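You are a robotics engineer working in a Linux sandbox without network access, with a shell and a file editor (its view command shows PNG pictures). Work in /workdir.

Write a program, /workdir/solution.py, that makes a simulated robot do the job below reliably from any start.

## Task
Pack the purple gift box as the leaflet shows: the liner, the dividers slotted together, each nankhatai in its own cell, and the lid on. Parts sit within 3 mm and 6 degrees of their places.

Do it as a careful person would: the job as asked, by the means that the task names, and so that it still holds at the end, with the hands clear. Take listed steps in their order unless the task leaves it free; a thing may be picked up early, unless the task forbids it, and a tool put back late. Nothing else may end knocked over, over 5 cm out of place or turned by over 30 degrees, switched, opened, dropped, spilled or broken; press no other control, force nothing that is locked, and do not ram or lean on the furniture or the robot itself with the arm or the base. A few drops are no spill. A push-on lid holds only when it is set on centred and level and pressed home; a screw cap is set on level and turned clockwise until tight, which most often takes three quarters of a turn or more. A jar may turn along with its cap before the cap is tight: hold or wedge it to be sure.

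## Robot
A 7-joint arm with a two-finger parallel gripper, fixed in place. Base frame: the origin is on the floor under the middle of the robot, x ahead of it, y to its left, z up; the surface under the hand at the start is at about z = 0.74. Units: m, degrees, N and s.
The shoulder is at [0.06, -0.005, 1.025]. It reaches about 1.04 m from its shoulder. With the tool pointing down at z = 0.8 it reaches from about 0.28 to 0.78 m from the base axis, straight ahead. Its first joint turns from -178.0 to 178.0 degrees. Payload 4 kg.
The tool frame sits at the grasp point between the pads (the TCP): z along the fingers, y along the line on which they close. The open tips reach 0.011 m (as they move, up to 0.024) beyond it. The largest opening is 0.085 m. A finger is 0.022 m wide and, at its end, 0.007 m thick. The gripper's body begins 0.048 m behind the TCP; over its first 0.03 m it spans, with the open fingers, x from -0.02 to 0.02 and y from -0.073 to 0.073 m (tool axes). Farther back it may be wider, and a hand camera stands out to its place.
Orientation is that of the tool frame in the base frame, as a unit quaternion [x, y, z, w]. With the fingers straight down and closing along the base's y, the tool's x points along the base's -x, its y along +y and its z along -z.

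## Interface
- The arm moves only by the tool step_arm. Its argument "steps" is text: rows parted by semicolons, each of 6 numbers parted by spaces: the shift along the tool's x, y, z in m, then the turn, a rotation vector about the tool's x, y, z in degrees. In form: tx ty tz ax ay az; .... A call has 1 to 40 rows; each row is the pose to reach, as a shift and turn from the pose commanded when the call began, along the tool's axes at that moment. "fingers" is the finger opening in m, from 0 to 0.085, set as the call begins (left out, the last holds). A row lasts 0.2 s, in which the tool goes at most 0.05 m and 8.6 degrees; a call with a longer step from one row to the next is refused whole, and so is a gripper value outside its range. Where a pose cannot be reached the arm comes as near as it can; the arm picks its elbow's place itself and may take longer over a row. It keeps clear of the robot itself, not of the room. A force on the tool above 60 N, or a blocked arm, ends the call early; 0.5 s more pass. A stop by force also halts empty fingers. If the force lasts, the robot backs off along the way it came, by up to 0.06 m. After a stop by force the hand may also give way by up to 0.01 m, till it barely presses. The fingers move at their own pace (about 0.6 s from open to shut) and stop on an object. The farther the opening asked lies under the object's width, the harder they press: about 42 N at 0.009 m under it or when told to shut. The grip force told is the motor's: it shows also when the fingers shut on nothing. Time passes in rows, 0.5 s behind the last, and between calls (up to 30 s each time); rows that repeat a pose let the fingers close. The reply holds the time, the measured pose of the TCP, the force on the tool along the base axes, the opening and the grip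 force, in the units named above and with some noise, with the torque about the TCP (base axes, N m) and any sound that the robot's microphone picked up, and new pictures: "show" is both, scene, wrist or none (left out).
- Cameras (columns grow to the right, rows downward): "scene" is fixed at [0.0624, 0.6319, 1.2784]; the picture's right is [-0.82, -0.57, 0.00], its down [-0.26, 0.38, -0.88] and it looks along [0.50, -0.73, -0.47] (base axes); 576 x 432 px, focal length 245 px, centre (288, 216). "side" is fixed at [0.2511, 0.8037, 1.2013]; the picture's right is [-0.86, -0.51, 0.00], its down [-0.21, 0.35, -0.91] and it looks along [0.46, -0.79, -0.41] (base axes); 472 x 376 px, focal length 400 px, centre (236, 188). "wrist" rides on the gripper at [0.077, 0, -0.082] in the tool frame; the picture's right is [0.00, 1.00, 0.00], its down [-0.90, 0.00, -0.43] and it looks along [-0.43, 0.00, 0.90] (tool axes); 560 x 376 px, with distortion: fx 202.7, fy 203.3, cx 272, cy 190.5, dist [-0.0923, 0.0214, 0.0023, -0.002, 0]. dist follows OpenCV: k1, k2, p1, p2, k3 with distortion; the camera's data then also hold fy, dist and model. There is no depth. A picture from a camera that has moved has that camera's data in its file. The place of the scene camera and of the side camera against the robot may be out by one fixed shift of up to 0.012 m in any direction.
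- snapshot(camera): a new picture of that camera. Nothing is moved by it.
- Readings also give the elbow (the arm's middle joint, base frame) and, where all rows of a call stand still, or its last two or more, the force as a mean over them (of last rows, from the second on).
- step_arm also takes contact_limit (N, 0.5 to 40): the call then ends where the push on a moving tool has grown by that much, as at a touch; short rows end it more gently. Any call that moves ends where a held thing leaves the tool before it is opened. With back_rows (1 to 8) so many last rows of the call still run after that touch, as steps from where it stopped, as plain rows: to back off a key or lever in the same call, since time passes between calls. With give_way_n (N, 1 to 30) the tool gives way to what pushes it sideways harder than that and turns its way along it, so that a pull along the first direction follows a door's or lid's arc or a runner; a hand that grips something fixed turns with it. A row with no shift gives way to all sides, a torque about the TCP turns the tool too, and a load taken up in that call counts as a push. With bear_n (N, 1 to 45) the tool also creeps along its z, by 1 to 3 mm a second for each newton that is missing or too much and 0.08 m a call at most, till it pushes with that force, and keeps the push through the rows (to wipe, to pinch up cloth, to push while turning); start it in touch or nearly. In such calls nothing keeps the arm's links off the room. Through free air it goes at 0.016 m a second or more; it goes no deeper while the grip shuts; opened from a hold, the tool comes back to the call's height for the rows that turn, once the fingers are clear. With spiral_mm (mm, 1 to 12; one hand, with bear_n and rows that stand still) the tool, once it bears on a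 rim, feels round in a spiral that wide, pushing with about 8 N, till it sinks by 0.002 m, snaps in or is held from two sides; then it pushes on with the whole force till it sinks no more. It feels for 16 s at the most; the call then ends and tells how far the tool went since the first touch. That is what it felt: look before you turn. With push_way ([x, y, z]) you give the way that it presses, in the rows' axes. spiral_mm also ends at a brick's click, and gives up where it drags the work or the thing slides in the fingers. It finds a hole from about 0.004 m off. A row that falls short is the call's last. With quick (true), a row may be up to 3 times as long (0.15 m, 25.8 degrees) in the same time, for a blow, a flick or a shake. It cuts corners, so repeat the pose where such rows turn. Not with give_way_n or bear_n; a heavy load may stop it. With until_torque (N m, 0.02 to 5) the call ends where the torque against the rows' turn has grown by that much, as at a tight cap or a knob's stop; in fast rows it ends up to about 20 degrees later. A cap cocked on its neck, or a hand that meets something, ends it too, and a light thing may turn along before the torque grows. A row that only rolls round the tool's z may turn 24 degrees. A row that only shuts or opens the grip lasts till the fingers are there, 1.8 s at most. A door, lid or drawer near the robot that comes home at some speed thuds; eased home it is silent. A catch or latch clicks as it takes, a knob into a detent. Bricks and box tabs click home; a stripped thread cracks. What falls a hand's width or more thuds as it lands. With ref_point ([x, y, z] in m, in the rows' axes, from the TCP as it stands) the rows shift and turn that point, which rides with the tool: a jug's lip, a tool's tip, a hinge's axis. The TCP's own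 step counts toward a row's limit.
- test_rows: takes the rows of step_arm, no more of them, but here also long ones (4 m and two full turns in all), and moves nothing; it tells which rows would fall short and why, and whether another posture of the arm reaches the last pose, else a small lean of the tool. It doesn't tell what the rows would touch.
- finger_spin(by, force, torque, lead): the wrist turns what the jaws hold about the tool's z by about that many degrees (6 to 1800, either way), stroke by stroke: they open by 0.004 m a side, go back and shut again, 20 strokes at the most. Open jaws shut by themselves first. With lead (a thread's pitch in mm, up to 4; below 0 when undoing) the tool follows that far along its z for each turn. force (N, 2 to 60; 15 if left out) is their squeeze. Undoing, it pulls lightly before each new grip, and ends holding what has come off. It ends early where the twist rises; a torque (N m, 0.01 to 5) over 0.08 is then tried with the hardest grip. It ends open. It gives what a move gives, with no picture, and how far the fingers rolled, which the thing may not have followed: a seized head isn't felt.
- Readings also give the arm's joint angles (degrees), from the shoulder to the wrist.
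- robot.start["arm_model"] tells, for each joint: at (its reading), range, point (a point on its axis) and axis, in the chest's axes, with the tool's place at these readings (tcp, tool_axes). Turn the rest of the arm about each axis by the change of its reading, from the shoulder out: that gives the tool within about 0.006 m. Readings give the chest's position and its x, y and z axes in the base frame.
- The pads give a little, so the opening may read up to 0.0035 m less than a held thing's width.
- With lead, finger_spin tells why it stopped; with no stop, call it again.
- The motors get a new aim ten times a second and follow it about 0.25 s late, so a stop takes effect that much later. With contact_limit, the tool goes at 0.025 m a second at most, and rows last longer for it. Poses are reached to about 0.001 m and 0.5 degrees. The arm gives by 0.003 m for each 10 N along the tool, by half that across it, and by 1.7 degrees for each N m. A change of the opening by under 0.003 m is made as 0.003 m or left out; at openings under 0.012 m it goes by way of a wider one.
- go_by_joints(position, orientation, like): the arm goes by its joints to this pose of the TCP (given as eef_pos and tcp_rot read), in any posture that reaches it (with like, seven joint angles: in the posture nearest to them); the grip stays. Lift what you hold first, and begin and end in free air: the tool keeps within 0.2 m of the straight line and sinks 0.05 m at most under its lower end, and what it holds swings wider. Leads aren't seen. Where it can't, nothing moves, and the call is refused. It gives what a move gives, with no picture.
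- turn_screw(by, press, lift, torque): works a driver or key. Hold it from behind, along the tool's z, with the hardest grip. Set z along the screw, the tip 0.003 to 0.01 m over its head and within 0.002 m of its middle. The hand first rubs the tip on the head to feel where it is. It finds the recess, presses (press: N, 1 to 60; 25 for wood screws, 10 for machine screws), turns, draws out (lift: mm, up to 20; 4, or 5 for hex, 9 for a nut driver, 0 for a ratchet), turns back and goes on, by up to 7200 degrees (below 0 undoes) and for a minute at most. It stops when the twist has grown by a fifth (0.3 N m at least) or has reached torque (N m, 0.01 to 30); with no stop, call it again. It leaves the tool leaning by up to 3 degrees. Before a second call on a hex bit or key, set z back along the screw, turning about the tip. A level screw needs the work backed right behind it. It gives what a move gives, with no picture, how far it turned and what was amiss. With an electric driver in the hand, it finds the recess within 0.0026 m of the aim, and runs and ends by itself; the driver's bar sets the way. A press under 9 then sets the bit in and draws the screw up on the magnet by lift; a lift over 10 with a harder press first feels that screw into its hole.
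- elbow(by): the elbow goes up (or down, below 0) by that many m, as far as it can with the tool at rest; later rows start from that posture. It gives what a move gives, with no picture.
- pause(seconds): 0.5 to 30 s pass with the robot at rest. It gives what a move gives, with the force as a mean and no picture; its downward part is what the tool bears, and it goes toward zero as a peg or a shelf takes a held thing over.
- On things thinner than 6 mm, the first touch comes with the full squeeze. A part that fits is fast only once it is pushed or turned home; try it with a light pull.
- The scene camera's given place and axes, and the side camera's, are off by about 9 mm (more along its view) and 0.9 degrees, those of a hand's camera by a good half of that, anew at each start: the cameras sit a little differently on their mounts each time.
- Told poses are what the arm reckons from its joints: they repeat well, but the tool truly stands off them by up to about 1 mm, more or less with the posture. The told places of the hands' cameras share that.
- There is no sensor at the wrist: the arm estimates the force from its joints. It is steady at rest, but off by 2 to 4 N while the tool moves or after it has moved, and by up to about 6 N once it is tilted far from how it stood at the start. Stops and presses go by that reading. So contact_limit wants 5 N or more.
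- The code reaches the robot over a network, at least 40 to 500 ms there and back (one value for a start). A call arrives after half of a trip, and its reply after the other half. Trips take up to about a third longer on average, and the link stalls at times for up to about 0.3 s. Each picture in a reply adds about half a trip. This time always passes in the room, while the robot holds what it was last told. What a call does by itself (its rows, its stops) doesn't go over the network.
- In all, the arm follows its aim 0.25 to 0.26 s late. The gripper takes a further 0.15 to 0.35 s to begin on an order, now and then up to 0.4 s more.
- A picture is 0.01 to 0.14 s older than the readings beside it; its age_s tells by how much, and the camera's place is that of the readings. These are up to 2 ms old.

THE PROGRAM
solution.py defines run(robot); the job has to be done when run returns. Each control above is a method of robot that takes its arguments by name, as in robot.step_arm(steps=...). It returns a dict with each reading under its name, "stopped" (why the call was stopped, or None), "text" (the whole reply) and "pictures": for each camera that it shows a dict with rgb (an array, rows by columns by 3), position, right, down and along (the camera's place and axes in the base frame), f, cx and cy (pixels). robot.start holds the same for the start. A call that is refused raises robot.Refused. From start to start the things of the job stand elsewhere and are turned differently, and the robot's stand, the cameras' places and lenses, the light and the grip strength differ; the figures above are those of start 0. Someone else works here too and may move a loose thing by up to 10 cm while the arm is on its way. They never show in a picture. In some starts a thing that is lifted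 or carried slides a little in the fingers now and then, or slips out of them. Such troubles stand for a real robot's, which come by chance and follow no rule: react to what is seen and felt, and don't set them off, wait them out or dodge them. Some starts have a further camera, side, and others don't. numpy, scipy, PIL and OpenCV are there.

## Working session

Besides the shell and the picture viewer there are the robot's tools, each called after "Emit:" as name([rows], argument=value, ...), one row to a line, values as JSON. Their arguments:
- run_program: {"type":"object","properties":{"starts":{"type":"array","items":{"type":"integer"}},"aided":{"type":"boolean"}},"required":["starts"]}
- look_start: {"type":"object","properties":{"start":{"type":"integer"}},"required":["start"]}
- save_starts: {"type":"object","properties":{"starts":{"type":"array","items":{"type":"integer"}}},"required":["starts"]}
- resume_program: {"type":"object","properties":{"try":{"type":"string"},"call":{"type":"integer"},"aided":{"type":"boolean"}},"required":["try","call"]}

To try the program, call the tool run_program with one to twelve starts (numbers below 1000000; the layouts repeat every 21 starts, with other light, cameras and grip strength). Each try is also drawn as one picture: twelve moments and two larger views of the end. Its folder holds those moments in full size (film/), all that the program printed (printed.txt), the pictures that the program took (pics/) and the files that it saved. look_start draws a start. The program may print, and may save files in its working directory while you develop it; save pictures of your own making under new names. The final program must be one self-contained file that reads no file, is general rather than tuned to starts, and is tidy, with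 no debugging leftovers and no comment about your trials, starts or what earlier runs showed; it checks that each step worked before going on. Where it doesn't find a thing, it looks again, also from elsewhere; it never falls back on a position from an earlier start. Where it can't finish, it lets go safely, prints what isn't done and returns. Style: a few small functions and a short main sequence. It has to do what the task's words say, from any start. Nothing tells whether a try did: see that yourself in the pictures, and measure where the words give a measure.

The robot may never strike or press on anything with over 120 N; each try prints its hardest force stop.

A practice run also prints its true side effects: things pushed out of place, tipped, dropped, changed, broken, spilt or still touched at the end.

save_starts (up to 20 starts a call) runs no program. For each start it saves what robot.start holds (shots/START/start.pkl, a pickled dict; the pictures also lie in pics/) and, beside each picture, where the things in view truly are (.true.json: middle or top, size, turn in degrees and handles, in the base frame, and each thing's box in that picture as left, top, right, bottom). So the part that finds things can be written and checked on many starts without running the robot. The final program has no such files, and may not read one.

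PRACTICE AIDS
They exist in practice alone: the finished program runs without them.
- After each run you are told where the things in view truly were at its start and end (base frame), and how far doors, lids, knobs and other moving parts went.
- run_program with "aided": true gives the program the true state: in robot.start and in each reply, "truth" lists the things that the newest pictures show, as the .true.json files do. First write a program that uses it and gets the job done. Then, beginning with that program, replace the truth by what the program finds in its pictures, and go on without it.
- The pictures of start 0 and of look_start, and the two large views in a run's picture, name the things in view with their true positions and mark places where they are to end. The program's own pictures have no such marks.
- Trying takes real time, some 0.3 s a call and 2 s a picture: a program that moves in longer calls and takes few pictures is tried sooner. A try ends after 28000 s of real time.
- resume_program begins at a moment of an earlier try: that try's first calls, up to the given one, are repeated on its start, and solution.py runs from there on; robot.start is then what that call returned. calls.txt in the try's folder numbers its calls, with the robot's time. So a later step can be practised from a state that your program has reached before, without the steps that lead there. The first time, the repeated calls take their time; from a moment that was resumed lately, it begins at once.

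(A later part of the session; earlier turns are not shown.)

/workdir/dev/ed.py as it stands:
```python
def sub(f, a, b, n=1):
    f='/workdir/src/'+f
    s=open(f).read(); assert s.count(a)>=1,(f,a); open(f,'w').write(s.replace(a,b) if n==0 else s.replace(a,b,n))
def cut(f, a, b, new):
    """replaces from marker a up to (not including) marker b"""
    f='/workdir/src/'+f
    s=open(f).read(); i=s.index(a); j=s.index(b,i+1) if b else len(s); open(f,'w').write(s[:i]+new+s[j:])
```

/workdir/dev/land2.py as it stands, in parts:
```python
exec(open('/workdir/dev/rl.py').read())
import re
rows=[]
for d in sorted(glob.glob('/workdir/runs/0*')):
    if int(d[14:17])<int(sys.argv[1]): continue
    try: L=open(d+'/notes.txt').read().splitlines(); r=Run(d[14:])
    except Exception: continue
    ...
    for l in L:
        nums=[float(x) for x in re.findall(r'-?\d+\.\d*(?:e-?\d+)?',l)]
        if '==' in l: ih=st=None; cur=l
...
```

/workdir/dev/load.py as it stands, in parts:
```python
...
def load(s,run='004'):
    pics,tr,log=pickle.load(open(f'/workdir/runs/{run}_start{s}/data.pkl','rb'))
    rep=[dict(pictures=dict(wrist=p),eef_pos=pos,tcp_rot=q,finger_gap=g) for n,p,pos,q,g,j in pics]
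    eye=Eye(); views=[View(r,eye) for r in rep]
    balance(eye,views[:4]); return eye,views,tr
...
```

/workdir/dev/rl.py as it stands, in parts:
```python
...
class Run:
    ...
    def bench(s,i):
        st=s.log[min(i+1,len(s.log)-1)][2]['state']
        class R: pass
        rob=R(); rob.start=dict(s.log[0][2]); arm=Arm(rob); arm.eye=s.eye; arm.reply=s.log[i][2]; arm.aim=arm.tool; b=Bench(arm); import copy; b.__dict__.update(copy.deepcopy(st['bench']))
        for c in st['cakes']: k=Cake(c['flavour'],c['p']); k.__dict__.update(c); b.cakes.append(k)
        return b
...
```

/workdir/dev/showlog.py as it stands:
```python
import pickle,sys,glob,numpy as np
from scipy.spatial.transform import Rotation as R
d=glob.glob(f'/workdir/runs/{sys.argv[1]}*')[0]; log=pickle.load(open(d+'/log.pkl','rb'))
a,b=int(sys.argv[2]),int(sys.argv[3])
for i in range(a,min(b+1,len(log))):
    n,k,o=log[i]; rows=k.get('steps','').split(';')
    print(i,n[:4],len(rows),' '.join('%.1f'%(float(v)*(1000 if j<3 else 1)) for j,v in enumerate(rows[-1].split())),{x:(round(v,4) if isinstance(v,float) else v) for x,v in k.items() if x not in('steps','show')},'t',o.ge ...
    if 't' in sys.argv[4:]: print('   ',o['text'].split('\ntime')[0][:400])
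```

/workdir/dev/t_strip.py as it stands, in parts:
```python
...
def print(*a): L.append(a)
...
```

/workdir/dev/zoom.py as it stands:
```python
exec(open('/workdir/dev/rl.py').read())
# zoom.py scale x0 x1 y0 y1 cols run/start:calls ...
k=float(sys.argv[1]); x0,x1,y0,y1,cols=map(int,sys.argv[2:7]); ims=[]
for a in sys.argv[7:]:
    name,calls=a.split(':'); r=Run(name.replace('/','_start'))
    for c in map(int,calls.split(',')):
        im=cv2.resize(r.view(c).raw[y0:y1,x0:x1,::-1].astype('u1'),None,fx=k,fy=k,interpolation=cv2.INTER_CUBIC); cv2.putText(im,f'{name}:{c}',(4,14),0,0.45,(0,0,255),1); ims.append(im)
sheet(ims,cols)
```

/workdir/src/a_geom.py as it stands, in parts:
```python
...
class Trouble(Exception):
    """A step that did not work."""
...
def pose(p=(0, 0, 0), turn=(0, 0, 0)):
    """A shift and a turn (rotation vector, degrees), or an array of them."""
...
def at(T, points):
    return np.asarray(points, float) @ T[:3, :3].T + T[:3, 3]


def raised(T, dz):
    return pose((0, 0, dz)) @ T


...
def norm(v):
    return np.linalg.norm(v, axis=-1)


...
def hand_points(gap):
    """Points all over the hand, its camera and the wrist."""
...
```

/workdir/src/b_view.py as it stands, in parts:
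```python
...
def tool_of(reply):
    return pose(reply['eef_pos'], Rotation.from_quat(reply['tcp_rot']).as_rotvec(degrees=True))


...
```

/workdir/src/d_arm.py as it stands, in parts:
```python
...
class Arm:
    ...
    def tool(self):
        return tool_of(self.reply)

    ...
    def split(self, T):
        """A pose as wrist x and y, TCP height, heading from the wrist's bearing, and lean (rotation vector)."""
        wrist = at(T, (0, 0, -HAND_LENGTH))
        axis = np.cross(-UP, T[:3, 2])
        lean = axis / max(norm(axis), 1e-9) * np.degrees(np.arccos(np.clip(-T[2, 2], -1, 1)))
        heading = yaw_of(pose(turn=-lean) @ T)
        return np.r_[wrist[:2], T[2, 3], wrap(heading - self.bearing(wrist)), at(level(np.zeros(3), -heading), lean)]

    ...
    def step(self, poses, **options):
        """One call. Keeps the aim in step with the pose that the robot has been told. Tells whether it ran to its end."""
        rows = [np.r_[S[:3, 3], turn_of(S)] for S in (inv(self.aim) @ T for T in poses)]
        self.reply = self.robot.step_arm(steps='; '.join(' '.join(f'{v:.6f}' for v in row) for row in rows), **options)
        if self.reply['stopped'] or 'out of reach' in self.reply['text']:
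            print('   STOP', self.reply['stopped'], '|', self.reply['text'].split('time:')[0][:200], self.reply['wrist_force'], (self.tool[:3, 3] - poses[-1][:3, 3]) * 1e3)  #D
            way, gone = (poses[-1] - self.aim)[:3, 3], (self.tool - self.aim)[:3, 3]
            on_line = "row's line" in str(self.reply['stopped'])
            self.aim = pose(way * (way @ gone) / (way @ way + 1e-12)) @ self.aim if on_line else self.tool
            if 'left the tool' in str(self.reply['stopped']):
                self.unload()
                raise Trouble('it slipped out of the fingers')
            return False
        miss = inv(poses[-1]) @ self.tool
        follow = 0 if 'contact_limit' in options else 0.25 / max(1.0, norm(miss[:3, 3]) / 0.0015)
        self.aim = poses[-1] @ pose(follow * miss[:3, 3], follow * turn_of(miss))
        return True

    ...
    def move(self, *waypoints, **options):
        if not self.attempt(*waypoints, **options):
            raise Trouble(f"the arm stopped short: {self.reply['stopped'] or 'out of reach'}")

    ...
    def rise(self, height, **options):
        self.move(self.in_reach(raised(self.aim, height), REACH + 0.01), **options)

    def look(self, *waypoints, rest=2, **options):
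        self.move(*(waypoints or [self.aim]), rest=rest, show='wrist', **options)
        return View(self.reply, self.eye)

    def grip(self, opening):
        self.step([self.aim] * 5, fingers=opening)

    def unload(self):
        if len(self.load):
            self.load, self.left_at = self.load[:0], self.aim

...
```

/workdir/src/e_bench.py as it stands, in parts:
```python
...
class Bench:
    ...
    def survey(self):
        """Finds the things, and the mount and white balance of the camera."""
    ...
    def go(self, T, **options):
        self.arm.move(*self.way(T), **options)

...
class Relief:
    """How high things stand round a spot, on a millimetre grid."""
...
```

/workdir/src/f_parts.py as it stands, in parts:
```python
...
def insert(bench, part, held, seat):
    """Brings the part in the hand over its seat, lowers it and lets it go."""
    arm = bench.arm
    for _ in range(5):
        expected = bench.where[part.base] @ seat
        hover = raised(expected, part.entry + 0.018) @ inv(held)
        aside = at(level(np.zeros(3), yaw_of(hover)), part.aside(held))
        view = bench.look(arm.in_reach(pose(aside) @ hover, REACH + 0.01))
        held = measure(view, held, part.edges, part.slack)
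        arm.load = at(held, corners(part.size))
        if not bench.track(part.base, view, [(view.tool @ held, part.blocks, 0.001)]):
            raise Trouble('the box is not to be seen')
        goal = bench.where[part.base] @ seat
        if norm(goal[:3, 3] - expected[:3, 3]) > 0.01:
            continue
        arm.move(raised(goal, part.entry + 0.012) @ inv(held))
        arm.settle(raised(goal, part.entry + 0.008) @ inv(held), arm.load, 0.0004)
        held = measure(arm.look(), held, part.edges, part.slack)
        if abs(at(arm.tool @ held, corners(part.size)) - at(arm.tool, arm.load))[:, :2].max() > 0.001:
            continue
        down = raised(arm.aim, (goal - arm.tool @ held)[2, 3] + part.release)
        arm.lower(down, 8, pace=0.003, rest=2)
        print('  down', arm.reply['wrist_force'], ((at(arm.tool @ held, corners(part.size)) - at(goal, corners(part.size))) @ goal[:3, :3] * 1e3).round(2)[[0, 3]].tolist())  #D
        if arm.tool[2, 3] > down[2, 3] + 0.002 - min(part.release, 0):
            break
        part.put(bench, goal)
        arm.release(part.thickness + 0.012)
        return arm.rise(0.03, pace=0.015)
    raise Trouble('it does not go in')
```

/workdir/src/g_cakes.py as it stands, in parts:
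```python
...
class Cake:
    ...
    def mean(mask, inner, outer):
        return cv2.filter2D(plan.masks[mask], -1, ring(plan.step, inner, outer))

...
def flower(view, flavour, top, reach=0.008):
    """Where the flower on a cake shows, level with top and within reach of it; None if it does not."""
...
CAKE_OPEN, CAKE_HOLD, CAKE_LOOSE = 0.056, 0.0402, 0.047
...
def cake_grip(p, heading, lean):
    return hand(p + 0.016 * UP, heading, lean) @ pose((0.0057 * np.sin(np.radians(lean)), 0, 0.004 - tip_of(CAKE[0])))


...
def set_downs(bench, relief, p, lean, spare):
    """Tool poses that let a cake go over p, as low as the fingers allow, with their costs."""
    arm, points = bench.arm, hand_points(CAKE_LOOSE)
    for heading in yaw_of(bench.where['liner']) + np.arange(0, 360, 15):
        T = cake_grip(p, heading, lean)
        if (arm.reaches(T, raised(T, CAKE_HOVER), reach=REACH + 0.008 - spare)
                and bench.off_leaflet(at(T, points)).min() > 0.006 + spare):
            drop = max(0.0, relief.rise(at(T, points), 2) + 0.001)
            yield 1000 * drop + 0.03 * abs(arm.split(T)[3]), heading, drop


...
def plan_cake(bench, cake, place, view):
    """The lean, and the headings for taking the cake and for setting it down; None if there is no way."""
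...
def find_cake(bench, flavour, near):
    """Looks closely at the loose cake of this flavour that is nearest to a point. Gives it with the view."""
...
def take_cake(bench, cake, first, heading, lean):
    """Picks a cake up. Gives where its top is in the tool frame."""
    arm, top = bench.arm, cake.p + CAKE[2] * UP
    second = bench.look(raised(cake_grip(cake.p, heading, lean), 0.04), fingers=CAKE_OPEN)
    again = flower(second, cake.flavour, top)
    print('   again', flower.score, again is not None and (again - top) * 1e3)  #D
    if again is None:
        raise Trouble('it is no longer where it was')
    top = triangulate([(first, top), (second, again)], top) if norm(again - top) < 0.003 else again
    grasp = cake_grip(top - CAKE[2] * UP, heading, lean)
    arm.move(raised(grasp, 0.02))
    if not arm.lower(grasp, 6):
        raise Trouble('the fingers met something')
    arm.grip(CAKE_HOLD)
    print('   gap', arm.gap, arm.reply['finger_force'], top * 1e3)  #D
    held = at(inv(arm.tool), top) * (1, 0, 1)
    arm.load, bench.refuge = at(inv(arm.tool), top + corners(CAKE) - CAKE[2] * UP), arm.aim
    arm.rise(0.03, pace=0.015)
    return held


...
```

View /workdir/v/a.png

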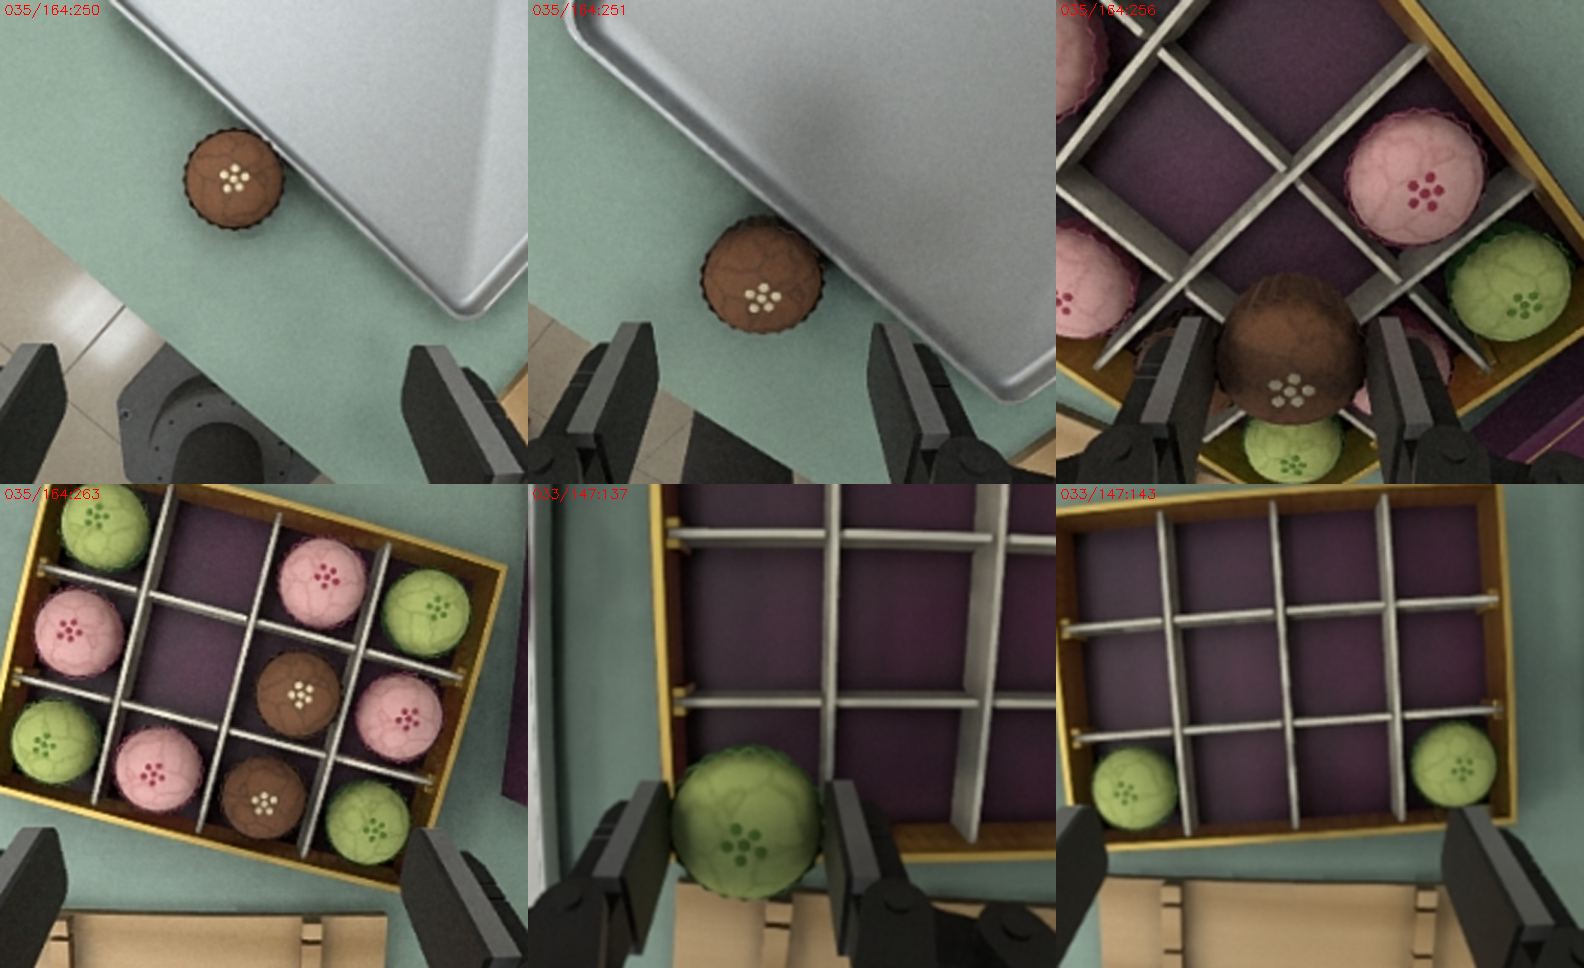

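```bash
cd /workdir && export OMP_NUM_THREADS=1 && cat > dev/land3.py <<'EOF'
exec(open('/workdir/dev/rl.py').read())
import re
rows=[]
for d in sorted(glob.glob('/workdir/runs/0*')):
    if int(d[14:17])<int(sys.argv[1]): continue
    try: L=open(d+'/notes.txt').read().splitlines(); r=Run(d[14:])
    except Exception: continue
    st=None
    for l in L:
        nums=[float(x) for x in re.findall(r'-?\d+\.\d*(?:e-?\d+)?',l)]
        if '==' in l: st=None
        if '  set [' in l: st=nums; cs=int(l[1:l.index(']')])
        if 'track liner' in l and st:
            T=tool_of(r.log[cs][2]); b=r.bench(cs); b.cakes=[]; clear=-Relief(b,T[:3,3]).rise(at(T,hand_points(0.044)),1)
            rows.append((st[2]-28-st[3],st[3],np.hypot(*nums[1:3]),clear*1e3,r.log[cs][2]['wrist_force'][2]-r.log[cs-1][2]['wrist_force'][2],d[14:],cs)); st=None
A=np.array([r[:5] for r in rows]); print(len(A)); print('mean',A.mean(0),'\nsd',A.std(0),'\nmin',A.min(0),'\nmax',A.max(0))
for r in rows:
    if r[2]>1.1 or r[3]<0.1: print(np.round(r[:5],1),*r[5:])
EOF
python3 dev/land3.py 33
```

```text
241
mean [-0.232 10.468  0.496  1.521  0.573] 
sd [0.497 2.198 0.272 1.49  1.071] 
min [-2.087  0.     0.    -0.495 -2.2  ] 
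max [ 0.918 14.218  2.097  9.4    4.1  ]
[-0.8 14.2  2.1  0.   0.8] 033_start147 140
[-1.3 10.6  0.4 -0.5  1.4] 033_start148 230
[ 0.2 10.2  1.2  0.4  1.5] 033_start149 194
[-0.7 12.2  0.1 -0.2  0.4] 033_start153 114
[-0.7 12.2  0.4 -0.3 -0.2] 033_start153 140
[-0.3 11.1  1.2  0.5  1.4] 033_start153 164
[ 0.2 10.2  1.1  3.2  1. ] 033_start157 203
[-0.5 12.2  0.6 -0.2  0.9] 033_start158 115
[ 0.1 12.2  0.6  0.  -0.1] 033_start158 128
[ 0.  13.6  0.3 -0.2 -0.4] 035_start159 124
[-0.7 13.6  0.2 -0.   0.3] 035_start159 159
[-0.7 12.2  0.3  0.1  1. ] 035_start161 154
[-0.3  6.2  0.3  0.1  0.2] 035_start161 245
[-0.3 12.2  1.3  0.4  2.2] 035_start162 128
[-0.9 12.2  1.5 -0.1 -0.1] 035_start163 142
[-0.3 12.2  1.2  0.7  1.2] 035_start163 155
[-1.1 10.2  0.5 -0.2  0.2] 035_start165 221
[-0.3  6.2  0.3  0.1 -1.8] 035_start165 234
[-0.8 10.2  0.4 -0.4  0.4] 035_start165 260
```

```bash
cd /workdir && cat dev/slips.py; cat > dev/slips2.py <<'EOF'
import glob,pickle,re,numpy as np
n=0
for d in sorted(glob.glob('/workdir/runs/0*')):
    try: log=pickle.load(open(d+'/log.pkl','rb'))
    except Exception: continue
    g=0
    for i,(name,k,o) in enumerate(log):
        if 'fingers' in k: g=i
        if o.get('stopped') and 'left the tool' in str(o['stopped']):
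            prev=log[i-1][2]; rows=len(k.get('steps','').split(';'))
            print(d[14:],i,'gap',prev['finger_gap'],'calls since grip',i-g,'t since %.1f'%(o['time']-log[g][2]['time']),re.search(r'row \d+',o['stopped']).group(),'of',rows,'dz %.0f'%((o['eef_pos'][2]-log[g][2]['eef_pos'][2])*1e3),'dxy %.0f'%(np.hypot(*np.subtract(o['eef_pos'],log[g][2]['eef_pos'])[:2])*1e3))
EOF
python3 dev/slips2.py
```

```text
import sys,glob,pickle,numpy as np,re
np.set_printoptions(precision=3,suppress=True,linewidth=200)
for d in sorted(sum((glob.glob(f'/workdir/runs/{p}*') for p in sys.argv[1:]),[])):
    try: log=pickle.load(open(d+'/log.pkl','rb'))
    except Exception: continue
    if len(log[0])!=3: continue
    for i,(n,k,o) in enumerate(log):
        if 'left the tool' in str(o.get('stopped')):
            j=max(j for j in range(i) if log[j][1].get('fingers') in (0.0,0.0402))
            p0=np.array(log[j][2]['eef_pos']); nxt=[l for l in log[i+1:] if l[2].get('truth') and l[2]['pictures']][:1]
            g=log[j][2]['finger_gap']; name='liner' if 0.0025<g<0.004 else 'divider' if g<0.0025 else 'lid' if g<0.035 else 'nankhatai'
            t=nxt and min((t for t in nxt[0][2]['truth'] if name in t['name']),key=lambda t:np.linalg.norm(np.array(t['centre'])-o['eef_pos']),default=None)
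            print(d[14:],i,name,'calls after grip',i-j,'dt %.1f'%(o['time']-log[j][2]['time']),'moved',(np.array(o['eef_pos'])-p0)*1e3,re.findall(r'row \d+[^.;]{0,8}',o['text'])[:1],t and (np.array(t['centre'])-p0,t['centre'][2],t.get('tilt')))Traceback (most recent call last):
  File "/workdir/dev/slips2.py", line 7, in <module>
    for i,(name,k,o) in enumerate(log):
          ^^^^^^^^^^
ValueError: too many values to unpack (expected 3)
```

```bash
cd /workdir && sed -i 's/^    g=0$/    g=0\n    if len(log[0])!=3: continue/' dev/slips2.py && python3 dev/slips2.py
```

```text
008_start0 17 gap 0.0027 calls since grip 2 t since 4.3 row 12 of 12 dz 24 dxy 337
010_start0 91 gap 0.002 calls since grip 2 t since 3.1 row 7 of 16 dz 69 dxy 90
010_start30 16 gap 0.0027 calls since grip 1 t since 1.4 row 4 of 4 dz 30 dxy 0
011_start42 239 gap 0.0317 calls since grip 1 t since 1.3 row 4 of 4 dz 30 dxy 0
011_start56 218 gap 0.0283 calls since grip 1 t since 1.1 row 4 of 4 dz 29 dxy 0
014_start42 13 gap 0.0165 calls since grip 0 t since 0.0 row 1 of 5 dz 0 dxy 0
016_start42 5 gap 0.0165 calls since grip 1 t since 1.7 row 6 of 9 dz 10 dxy 1
016_start42 21 gap 0.0149 calls since grip 1 t since 1.2 row 4 of 7 dz 10 dxy 1
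019_start77 74 gap 0.002 calls since grip 1 t since 1.3 row 4 of 4 dz 30 dxy 1
020_start84 48 gap 0.0029 calls since grip 33 t since 44.9 row 4 of 4 dz 21 dxy 337
020_start91 139 gap 0.0027 calls since grip 2 t since 3.2 row 7 of 13 dz 75 dxy 172
020_start92 81 gap 0.002 calls since grip 2 t since 2.5 row 4 of 16 dz 69 dxy 45
027_start107 96 gap 0.0181 calls since grip 1 t since 1.0 row 3 of 4 dz 25 dxy 1
027_start114 112 gap 0.0019 calls since grip 2 t since 3.7 row 6 of 12 dz 75 dxy 118
031_start130 83 gap 0.0176 calls since grip 4 t since 8.7 row 6 of 16 dz 191 dxy 116
031_start130 140 gap 0.0021 calls since grip 1 t since 1.7 row 4 of 4 dz 30 dxy 0
031_start135 137 gap 0.002 calls since grip 1 t since 1.5 row 4 of 4 dz 30 dxy 0
031_start137 137 gap 0.0041 calls since grip 2 t since 4.0 row 12 of 23 dz 79 dxy 365
033_start150 112 gap 0.0562 calls since grip 0 t since 0.0 row 5 of 5 dz 0 dxy 0
033_start152 50 gap 0.0019 calls since grip 1 t since 1.5 row 4 of 4 dz 30 dxy 0
033_start153 148 gap 0.0565 calls since grip 0 t since 0.0 row 5 of 5 dz 0 dxy 0
035_start160 59 gap 0.0019 calls since grip 1 t since 1.4 row 4 of 4 dz 30 dxy 1
035_start160 72 gap 0.0019 calls since grip 1 t since 1.2 row 4 of 4 dz 30 dxy 1
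```

```bash
cd /workdir && export OMP_NUM_THREADS=1 && python3 dev/showlog.py 033_start150 109 115 t | cut -c1-330; python3 dev/showlog.py 033_start153 146 151 | cut -c1-250; awk '{i=$1; gsub(/[\[\]]/,"",i); if (i+0>=107 && i+0<=123) print}' runs/033_start150/notes.txt | cut -c1-200 | tr -s ' '; python3 dev/zoom.py 2.2 160 400 80 300 3 033/150:109,113,118 033/153:145,149,155
```

```text
109 step 6 41.1 0.6 45.6 1.8 -12.5 -15.8 {'fingers': 0.056} t 235.3 [0.492, 0.0689, 0.8145] F [-1.5, 0.9, 0.2] gap 0.0562 0.1  
    time: 235.3
eef_pos: [0.492, 0.0689, 0.8145]
tcp_rot: [0.975, 0.223, 0.0, 0.001]
wrist_force: [-1.5, 0.9, 0.2]
mean force: [-1.47, 1.09, -0.07]
ft_torque: [-0.04, -0.16, 0.11]
finger_gap: 0.0562
finger_force: 0.1
joint angles: [14.1, 34.9, 7.4, 106.6, -6.6, 38.9, 23.0]
elbow: [0.2961, 0.054, 1.3691]
joints allow a turn about the tool's z of: [250.0, -220.0]
chest position: [-0.0002, -0.0, 1.0248]

110 step 2 0.0 -0.1 20.4 0.0 0.0 -0.0 {} t 236.4 [0.4919, 0.0691, 0.7934] F [0.0, 0.3, 0.9] gap 0.0562 0.0  
    time: 236.4
eef_pos: [0.4919, 0.0691, 0.7934]
tcp_rot: [0.975, 0.223, 0.0, 0.001]
wrist_force: [0.0, 0.3, 0.9]
ft_torque: [-0.02, -0.03, 0.07]
finger_gap: 0.0562
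finger_force: 0.0
joint angles: [13.7, 37.3, 6.9, 107.4, -7.0, 35.6, 23.3]
elbow: [0.3101, 0.0548, 1.3589]
joints allow a turn about the tool's z of: [250.0, -220.0]
chest position: [-0.0002, -0.0, 1.0248]
chest axes: [[1.0, 0.0, 0.0], [0
111 step 2 0.0 -0.0 19.8 0.0 0.0 -0.0 {'contact_limit': 6} t 238.0 [0.4917, 0.0696, 0.7734] F [-0.8, -0.2, 0.3] gap 0.0562 0.1  
    time: 238.0
eef_pos: [0.4917, 0.0696, 0.7734]
tcp_rot: [0.975, 0.223, -0.001, 0.001]
wrist_force: [-0.8, -0.2, 0.3]
ft_torque: [0.05, 0.03, 0.13]
finger_gap: 0.0562
finger_force: 0.1
joint angles: [14.2, 39.7, 7.6, 108.1, -8.8, 32.8, 24.8]
elbow: [0.323, 0.0608, 1.348]
joints allow a turn about the tool's z of: [250.0, -220.0]
chest position: [-0.0002, -0.0, 1.0248]
chest axes: [[1.0, 0.0, 0.0], [
112 step 5 0.0 -0.0 0.0 0.0 -0.0 -0.0 {'fingers': 0.0402} t 240.2 [0.4917, 0.0696, 0.7739] F [-0.7, -0.3, 0.4] gap 0.041 2.1 stopped in row 5: the held thing left the tool; the commanded pose is now the measured one 
    time: 240.2
eef_pos: [0.4917, 0.0696, 0.7739]
tcp_rot: [0.975, 0.223, 0.0, 0.001]
wrist_force: [-0.7, -0.3, 0.4]
mean force: [-0.62, -0.3, 0.62]
ft_torque: [0.07, 0.03, 0.13]
finger_gap: 0.041
finger_force: 2.1
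joint angles: [14.3, 39.7, 7.6, 108.1, -8.8, 32.8, 24.8]
elbow: [0.322, 0.0611, 1.348]
joints allow a turn about the tool's z of: [250.0, -220.0]
chest position: [-0.0002, -0.0, 1.0248]
che
113 step 3 0.0 0.0 0.0 0.0 0.0 -0.0 {} t 241.4 [0.4917, 0.0695, 0.7739] F [-0.7, -0.3, 0.3] gap 0.0418 2.2  
    time: 241.4
eef_pos: [0.4917, 0.0695, 0.7739]
tcp_rot: [0.975, 0.223, 0.0, 0.001]
wrist_force: [-0.7, -0.3, 0.3]
mean force: [-0.64, -0.29, 0.41]
ft_torque: [0.05, 0.06, 0.12]
finger_gap: 0.0418
finger_force: 2.2
joint angles: [14.3, 39.7, 7.6, 108.1, -8.8, 32.8, 24.8]
elbow: [0.322, 0.0611, 1.348]
joints allow a turn about the tool's z of: [250.0, -220.0]
chest position: [-0.0002, -0.0, 1.0248]
c
114 step 5 0.0 -0.0 -0.0 0.0 0.0 -0.0 {'fingers': 0.0538} t 243.5 [0.4917, 0.0695, 0.7739] F [-0.5, -0.3, 0.7] gap 0.054 0.0  
    time: 243.5
eef_pos: [0.4917, 0.0695, 0.7739]
tcp_rot: [0.975, 0.223, 0.0, 0.001]
wrist_force: [-0.5, -0.3, 0.7]
mean force: [-0.63, -0.31, 0.46]
ft_torque: [0.06, 0.06, 0.11]
finger_gap: 0.054
finger_force: 0.0
joint angles: [14.3, 39.7, 7.6, 108.1, -8.8, 32.8, 24.8]
elbow: [0.322, 0.0611, 1.348]
joints allow a turn about the tool's z of: [250.0, -220.0]
chest position: [-0.0002, -0.0, 1.0248]
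ch
115 step 4 -0.0 0.1 -52.4 0.0 0.0 -0.0 {} t 244.9 [0.492, 0.0694, 0.8268] F [-1.8, -0.5, 1.0] gap 0.054 0.1  
    time: 244.9
eef_pos: [0.492, 0.0694, 0.8268]
tcp_rot: [0.975, 0.223, 0.0, 0.001]
wrist_force: [-1.8, -0.5, 1.0]
ft_torque: [0.08, -0.21, -0.04]
finger_gap: 0.054
finger_force: 0.1
joint angles: [15.1, 33.6, 8.8, 106.1, -7.2, 40.8, 23.4]
elbow: [0.287, 0.056, 1.375]
joints allow a turn about the tool's z of: [250.0, -220.0]
chest position: [-0.0002, -0.0, 1.0248]
chest axes: [[1.0, 0.0, 0.0], [0.0,
146 step 2 -17.6 -0.1 10.1 -0.0 0.0 -0.0 {} t 317.9 [0.9134, 0.2721, 0.7899] F [3.3, -1.6, 1.0] gap 0.0565 0.0  
147 step 2 -17.5 0.1 10.0 -0.0 0.0 -0.0 {'contact_limit': 6} t 319.5 [0.9129, 0.2718, 0.7695] F [3.1, -1.8, 1.4] gap 0.0565 0.1  
148 step 5 0.0 0.0 -0.0 -0.0 -0.0 0.0 {'fingers': 0.0402} t 321.7 [0.9127, 0.2718, 0.7696] F [3.2, -2.0, 1.9] gap 0.0412 0.6 stopped in row 5: the held thing left the tool; the commanded pose is now the measured one 
149 step 3 0.0 0.0 0.0 -0.0 -0.0 0.0 {} t 322.9 [0.9127, 0.2718, 0.7696] F [3.1, -2.0, 1.7] gap 0.0412 0.9  
150 step 5 0.0 0.0 0.0 -0.0 -0.0 0.0 {'fingers': 0.0532} t 325.0 [0.9127, 0.2718, 0.7696] F [3.1, -2.1, 1.8] gap 0.0527 0.2  
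151 step 5 52.5 -0.2 -30.5 -0.0 -0.0 0.0 {} t 326.7 [0.913, 0.2719, 0.8301] F [2.3, -0.9, 2.2] gap 0.0527 0.1  
[107] track liner 1.00 [ 0.248 0.077 -0. ] -0.01 0.0
[107] placed 1.00 [-0.054 -0.597] -0.11 [ 6.829 57.086 237.555]
[107] == pistachio nankhatai in row 1, column 1
[108] cake [0.492 0.07 0.74 ] [0.493 0.068 0.74 ] ((0.99999994), (0.98766446)) 0.87753093 [0.492 0.069 0.768]
[108] plan [ 12.77 0. 25.8 345.948]
[109] again 0.87605155 [0.25 0. 0. ]
[112] STOP stopped in row 5: the held thing left the tool; the commanded pose is now the measured one | [-0.7, -0.3, 0.4] [-0.31 0.386 -0.155]
[112] TROUBLE pistachio nankhatai in row 1, column 1: it slipped out of the fingers
[116] track liner 1.00 [-0.293 0.038 -0. ] 0.03 0.0
[116] landed 0.38678706 False
[116] NOT DONE
[117] cake [0.492 0.069 0.74 ] [0.493 0.07 0.74 ] ((0.99999994), (0.9885254)) 0.8744413 [0.492 0.069 0.768]
[117] plan [ 12.438 0. 9.806 345.974]
[118] again 0.8805836 [0.5 0. 0. ]
[121] gap 0.0418 1.6 [491.726 69.239 767.157]
[123] in hand 0.8930023 [0.546 0.122 0.001] 0.0418 1.7
[123] find liner 0.48
[123] track liner 0.60 [ 0.534 -0.527 0. ] -0.02 0.0
```

View /workdir/v/a.png

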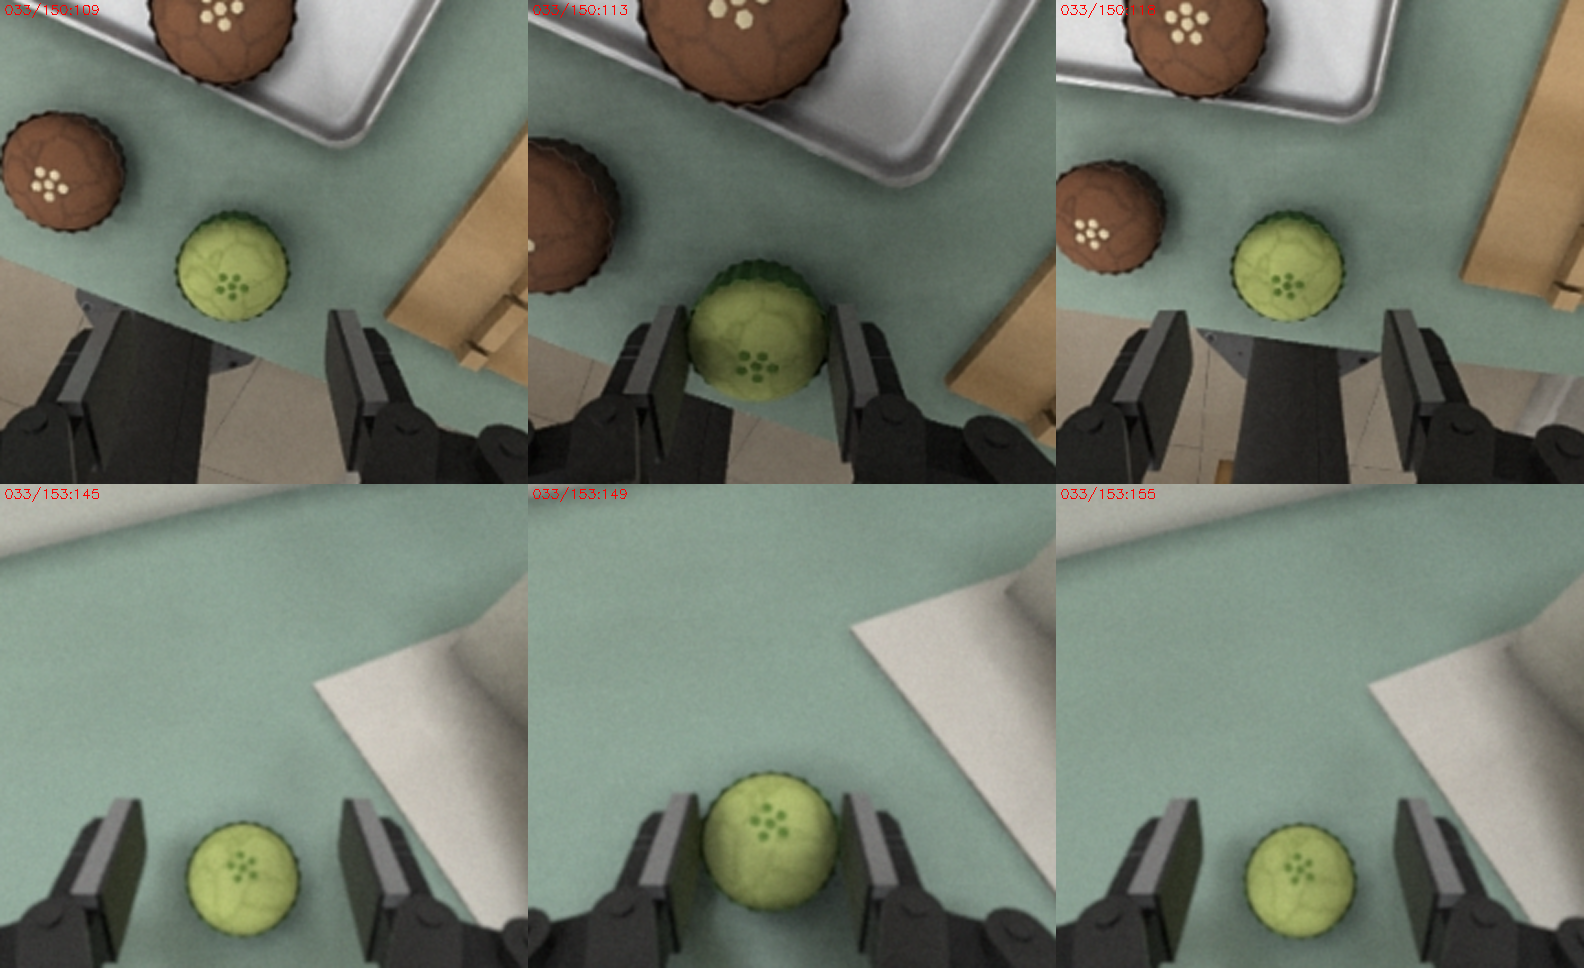

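```bash
cd /workdir && cat > dev/grips.py <<'EOF'
import glob,pickle,re,sys,numpy as np
np.set_printoptions(precision=2,suppress=True,linewidth=200)
A=[]
for d in sorted(glob.glob('/workdir/runs/0*')):
    if int(d[14:17])<int(sys.argv[1]): continue
    try: log=pickle.load(open(d+'/log.pkl','rb'))
    except Exception: continue
    r=[]
    for i,(name,k,o) in enumerate(log[:-5]):
        if 0.036<k.get('fingers',0)<0.0412 and not o['stopped']:
            F=[log[i+j][2]['finger_force'] for j in range(5)]; r.append((np.mean(F),min(F),max(F),np.mean([log[i+j][2]['finger_gap'] for j in range(5)])*1e3))
    if r: A+=r; print(d[14:],np.array(r)[:,0].round(1), np.mean([l[2]['finger_force'] for l in log if 0.0015<l[2]['finger_gap']<0.0025] or [0]).round(0))
A=np.array(A); print(np.percentile(A,[0,1,10,50,90,99,100],axis=0))
EOF
python3 dev/grips.py 33
```

```text
033_start147 [2.8 2.2 2.2 2.7 2.6 1.2 2.1 2.9 2.8 2.3 2.9 2.2 2.3] 28.0
033_start148 [2.3 2.4 1.5 2.1 2.1 2.3 3.1 2.3 2.7 2.  3.1 1.9] 32.0
033_start149 [1.9 1.8 2.3 1.9 1.9 2.1 2.  1.7 2.  2.1 1.8 1.1] 18.0
033_start150 [2.1 2.3 2.1 2.1 1.4 1.8 2.4 1.4 2.  1.9 1.9 1. ] 17.0
033_start151 [2.7 3.2 2.9 2.2 2.4 3.1 1.9 3.7 2.2 2.4 1.5 1.6] 36.0
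033_start152 [2.7 2.8 8.5 2.7 2.1 2.6 3.2 2.2 1.5 1.6 2.2 2.5] 39.0
033_start153 [1.  2.5 2.1 1.7 1.7 2.2 1.6 2.9 2.2 1.5 1.9 1.7] 23.0
033_start154 [2.2 2.4 3.  1.4 2.6 2.3 2.4 2.6 2.5 3.  1.7 2.2] 36.0
033_start155 [2.4 2.5 2.2 1.5 1.6 2.1 1.2 1.3 2.6 1.8 2.6 2.8] 24.0
033_start156 [2.5 2.3 2.1 1.8 2.2 3.3 2.6 2.2 1.8 2.3 3.3 1.8] 32.0
033_start157 [2.  2.1 2.1 1.9 1.1 1.5 1.8 2.  2.1 1.7 2.4 1.7] 14.0
033_start158 [2.6 2.  1.4 1.5 2.5 1.7 1.9 1.2 1.4 2.5 1.3 2. ] 23.0
035_start159 [2.7 2.  1.4 2.2 2.4 2.1 2.8 2.1 1.9 2.  2.1 2. ] 25.0
035_start160 [2.4 1.3 1.6 3.  2.1 3.1 2.1 3.3 1.5 1.2 2.6 2.9] 30.0
035_start161 [2.8 2.3 2.7 1.4 1.5 1.4 1.6 2.5 2.5 1.7 1.7 2. ] 33.0
035_start162 [1.8 2.1 2.8 2.  3.4 2.3 3.2 1.5 2.3 2.6 1.6 1.8] 34.0
035_start163 [2.3 1.9 1.8 1.7 1.5 2.1 2.4 2.6 1.3 2.  2.4 3.1] 23.0
035_start164 [2.9 3.2 2.1 2.3 1.8 1.9 1.5 2.3 2.7 2.  2.1 2.2] 27.0
035_start165 [1.7 1.8 1.4 1.7 1.8 2.6 3.  2.5 2.1 1.4 2.6 3.3] 36.0
035_start166 [3.2 3.2 2.  2.4 1.5 2.6 2.3 1.5 2.3 2.4 2.  2.8] 31.0
[[ 0.98  0.7   1.2  40.7 ]
 [ 1.13  0.8   1.4  40.7 ]
 [ 1.48  1.1   1.8  41.  ]
 [ 2.14  1.8   2.5  41.5 ]
 [ 2.92  2.5   3.3  41.7 ]
 [ 3.35  3.16  3.96 41.8 ]
 [ 8.48  8.3   8.8  41.8 ]]
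```

```bash
cd /workdir && python3 - <<'EOF'
import glob,pickle,numpy as np
for d in sorted(glob.glob('/workdir/runs/0*')):
    try: log=pickle.load(open(d+'/log.pkl','rb'))
    except Exception: continue
    if len(log[0])!=3: continue
    for i,(name,k,o) in enumerate(log[:-5]):
        if 0.036<k.get('fingers',0)<0.0412 and max(log[i+j][2]['finger_force'] for j in range(4))>4.2:
            print(d[14:],i,k['fingers'],[(log[i+j][2]['finger_gap'],log[i+j][2]['finger_force']) for j in range(-1,7)])
EOF
python3 dev/showlog.py 033_start152 178 196 | cut -c1-200
```

```text
007_start0 38 0.0402 [(0.0559, 0.0), (0.0399, 0.0), (0.0384, 2.5), (0.0376, 11.5), (0.0376, 11.7), (0.0564, 0.1), (0.0564, 0.0), (0.0417, 2.6)]
007_start0 39 0.037 [(0.0399, 0.0), (0.0384, 2.5), (0.0376, 11.5), (0.0376, 11.7), (0.0564, 0.1), (0.0564, 0.0), (0.0417, 2.6), (0.0564, 0.1)]
033_start152 185 0.0402 [(0.0563, 0.1), (0.0413, 8.3), (0.0413, 8.8), (0.0413, 8.5), (0.0413, 8.3), (0.0413, 8.5), (0.0413, 8.4), (0.0472, 0.0)]
178 step 5 0.0 0.0 0.0 -0.0 0.0 0.0 {'fingers': 0.047} t 425.4 [0.6443, -0.0389, 0.7902] F [-0.6, 0.6, 0.8] gap 0.0477 0.1  
179 step 3 0.0 -0.0 -30.0 -0.0 0.0 0.0 {} t 426.7 [0.6442, -0.0389, 0.8205] F [0.0, -0.9, -0.8] gap 0.0477 0.2  
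180 step 6 3.2 66.2 -53.4 -2.4 19.8 13.4 {'fingers': 0.085} t 428.6 [0.6517, -0.1048, 0.8743] F [0.4, 0.3, -1.1] gap 0.0851 0.0  
181 step 10 -106.5 -297.0 -17.5 10.5 -0.0 -29.1 {'fingers': 0.085} t 431.5 [0.5968, 0.2059, 0.8539] F [-0.1, 0.9, 0.0] gap 0.0851 0.0  
182 step 5 36.0 -2.8 50.9 0.0 -16.0 -0.2 {'fingers': 0.056} t 434.1 [0.6437, 0.2266, 0.8178] F [1.2, -0.6, 0.2] gap 0.0563 0.0  
183 step 2 -1.5 -0.0 20.0 -0.0 0.0 -0.0 {} t 435.3 [0.643, 0.2271, 0.7981] F [-0.6, -0.3, -0.5] gap 0.0563 0.0  
184 step 2 -1.3 0.0 19.9 -0.0 0.0 -0.0 {'contact_limit': 6} t 437.0 [0.6433, 0.2268, 0.7778] F [-0.3, -0.9, 0.2] gap 0.0563 0.1  
185 step 5 0.0 -0.0 0.0 0.0 0.0 0.0 {'fingers': 0.0402} t 439.1 [0.6434, 0.2268, 0.7782] F [-0.3, -1.0, 0.4] gap 0.0413 8.3  
186 step 3 2.1 -0.0 -29.9 -0.0 0.0 -0.0 {} t 440.4 [0.6432, 0.2275, 0.8078] F [0.2, -0.6, -1.3] gap 0.0413 8.8  
187 step 14 -45.4 426.9 -8.9 -3.3 0.0 47.6 {} t 443.9 [0.7578, -0.1871, 0.8148] F [-0.2, -0.6, 0.0] gap 0.0413 8.5  
188 step 2 -0.8 -0.0 7.6 -0.0 0.0 0.0 {} t 445.2 [0.7581, -0.187, 0.8069] F [-0.6, -0.8, 0.6] gap 0.0413 8.3  
189 step 4 -0.4 -0.0 4.0 -0.0 0.0 0.0 {} t 446.8 [0.7578, -0.1865, 0.8025] F [0.2, 0.1, 0.0] gap 0.0413 8.5  
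190 step 2 -0.8 0.0 12.0 -0.0 -0.0 -0.0 {'contact_limit': 6} t 448.2 [0.7579, -0.1865, 0.7906] F [-0.7, 0.6, 0.2] gap 0.0413 8.4  
191 step 5 0.0 0.0 0.0 -0.0 -0.0 -0.0 {'fingers': 0.047} t 450.4 [0.758, -0.1866, 0.7908] F [-0.6, 0.6, 0.5] gap 0.0472 0.0  
192 step 3 2.1 -0.0 -29.9 -0.0 0.0 0.0 {} t 451.7 [0.758, -0.1869, 0.8211] F [-1.2, -0.5, -0.4] gap 0.0472 0.1  
193 step 7 -127.4 -27.2 -61.7 3.4 16.0 -16.3 {'fingers': 0.085} t 454.1 [0.6523, -0.1044, 0.8732] F [0.6, -0.4, -0.8] gap 0.0851 0.1  
194 step 7 2.6 -211.7 21.8 6.5 -0.0 -18.0 {'fingers': 0.085} t 456.4 [0.6968, 0.103, 0.853] F [-1.7, -0.7, -0.3] gap 0.0851 0.1  
195 step 7 36.4 3.6 50.9 4.2 -19.7 -23.5 {'fingers': 0.056} t 459.1 [0.7479, 0.1079, 0.8176] F [0.7, 0.1, 0.4] gap 0.056 0.1  
196 step 2 0.1 -0.0 20.0 0.0 -0.0 -0.0 {} t 460.3 [0.7482, 0.1074, 0.7973] F [0.2, 0.1, -0.7] gap 0.056 0.0  
```

```bash
cd /workdir && cat > /tmp/p.py <<'EOF'
exec(open('/workdir/dev/ed.py').read())
sub('g_cakes.py',"""    arm.grip(CAKE_HOLD)
    print('   gap', arm.gap, arm.reply['finger_force'], top * 1e3)  #D
    held =""","""    before = top  #D
    if (top := flower(arm.look(fingers=CAKE_HOLD, rest=5), cake.flavour, top)) is None:
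        raise Trouble('the fingers missed it')
    print('   gap', arm.gap, arm.reply['finger_force'], flower.score, (top - before) @ arm.tool[:3, :3] * 1e3)  #D
    held =""")
sub('g_cakes.py',"relief.rise(at(T, points), 2) + 0.001)","relief.rise(at(T, points), 2) + 0.002)")
sub('d_arm.py',"""            if 'left the tool' in str(self.reply['stopped']):
                self.unload()
                raise Trouble('it slipped out of the fingers')
            return False
""","""            if 'left the tool' not in str(self.reply['stopped']):
                return False
            self.unload()
            raise Trouble('it slipped out of the fingers')
""")
EOF
python3 /tmp/p.py; cat > dev/e12.py <<'EOF'


def run(robot):
    bench = Bench(Arm(robot)); arm = bench.arm; bench.survey(); rng = np.random.default_rng(0)
    cake = max(bench.cakes, key=lambda c: (norm(c.p[:2] - arm.shoulder[:2]) < 0.65) * min(norm(c.p - o.p) for o in bench.cakes if o is not c) - (c.p[2] > 0.742))
    cake, view = find_cake(bench, cake.flavour, cake.p)
    lean, heading, _ = plan_cake(bench, cake, bench.clearing[:3, 3], view)
    bench.go(raised(cake_grip(cake.p, heading, lean), 0.03), fingers=CAKE_OPEN)
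    for k in range(70):
        asked = (0.0408, 0.0405, 0.0402, 0.0399, 0.0396, 0.0392, 0.0388)[k % 7]
        try:
            arm.move(cake_grip(cake.p, heading + rng.uniform(-10, 10), lean) @ pose((0, rng.uniform(-0.001, 0.001), 0)), fingers=CAKE_OPEN, rest=3)
            arm.grip(asked)
        except Trouble: print('flicker')
        print('GRIP', asked, arm.gap, arm.reply['finger_force'])
        cake.p[:2] = cake.p[:2]
        arm.grip(CAKE_OPEN)
    arm.rise(0.05)
EOF
dev/build.sh dev/e12.py; sed -n 1,40p runs/007_start0/printed.txt | cut -c1-160
```

```text
Traceback (most recent call last):
  File "solution.py", line 566, in run
    try: _run(_R)
         ~~~~^^^^
  File "solution.py", line 536, in run
    arm.move(hand(k+(0,0,0.023+tip+tip_of(0.03)),h,18),pace=0.02)
    ~~~~~~~~^^^^^^^^^^^^^^^^^^^^^^^^^^^^^^^^^^^^^^^^^^^^^^^^^^^^^
  File "solution.py", line 483, in move
    raise Trouble(f"the arm stopped short: {self.reply['stopped'] or 'out of reach'}")
<run_path>.Trouble: the arm stopped short: out of reach
```

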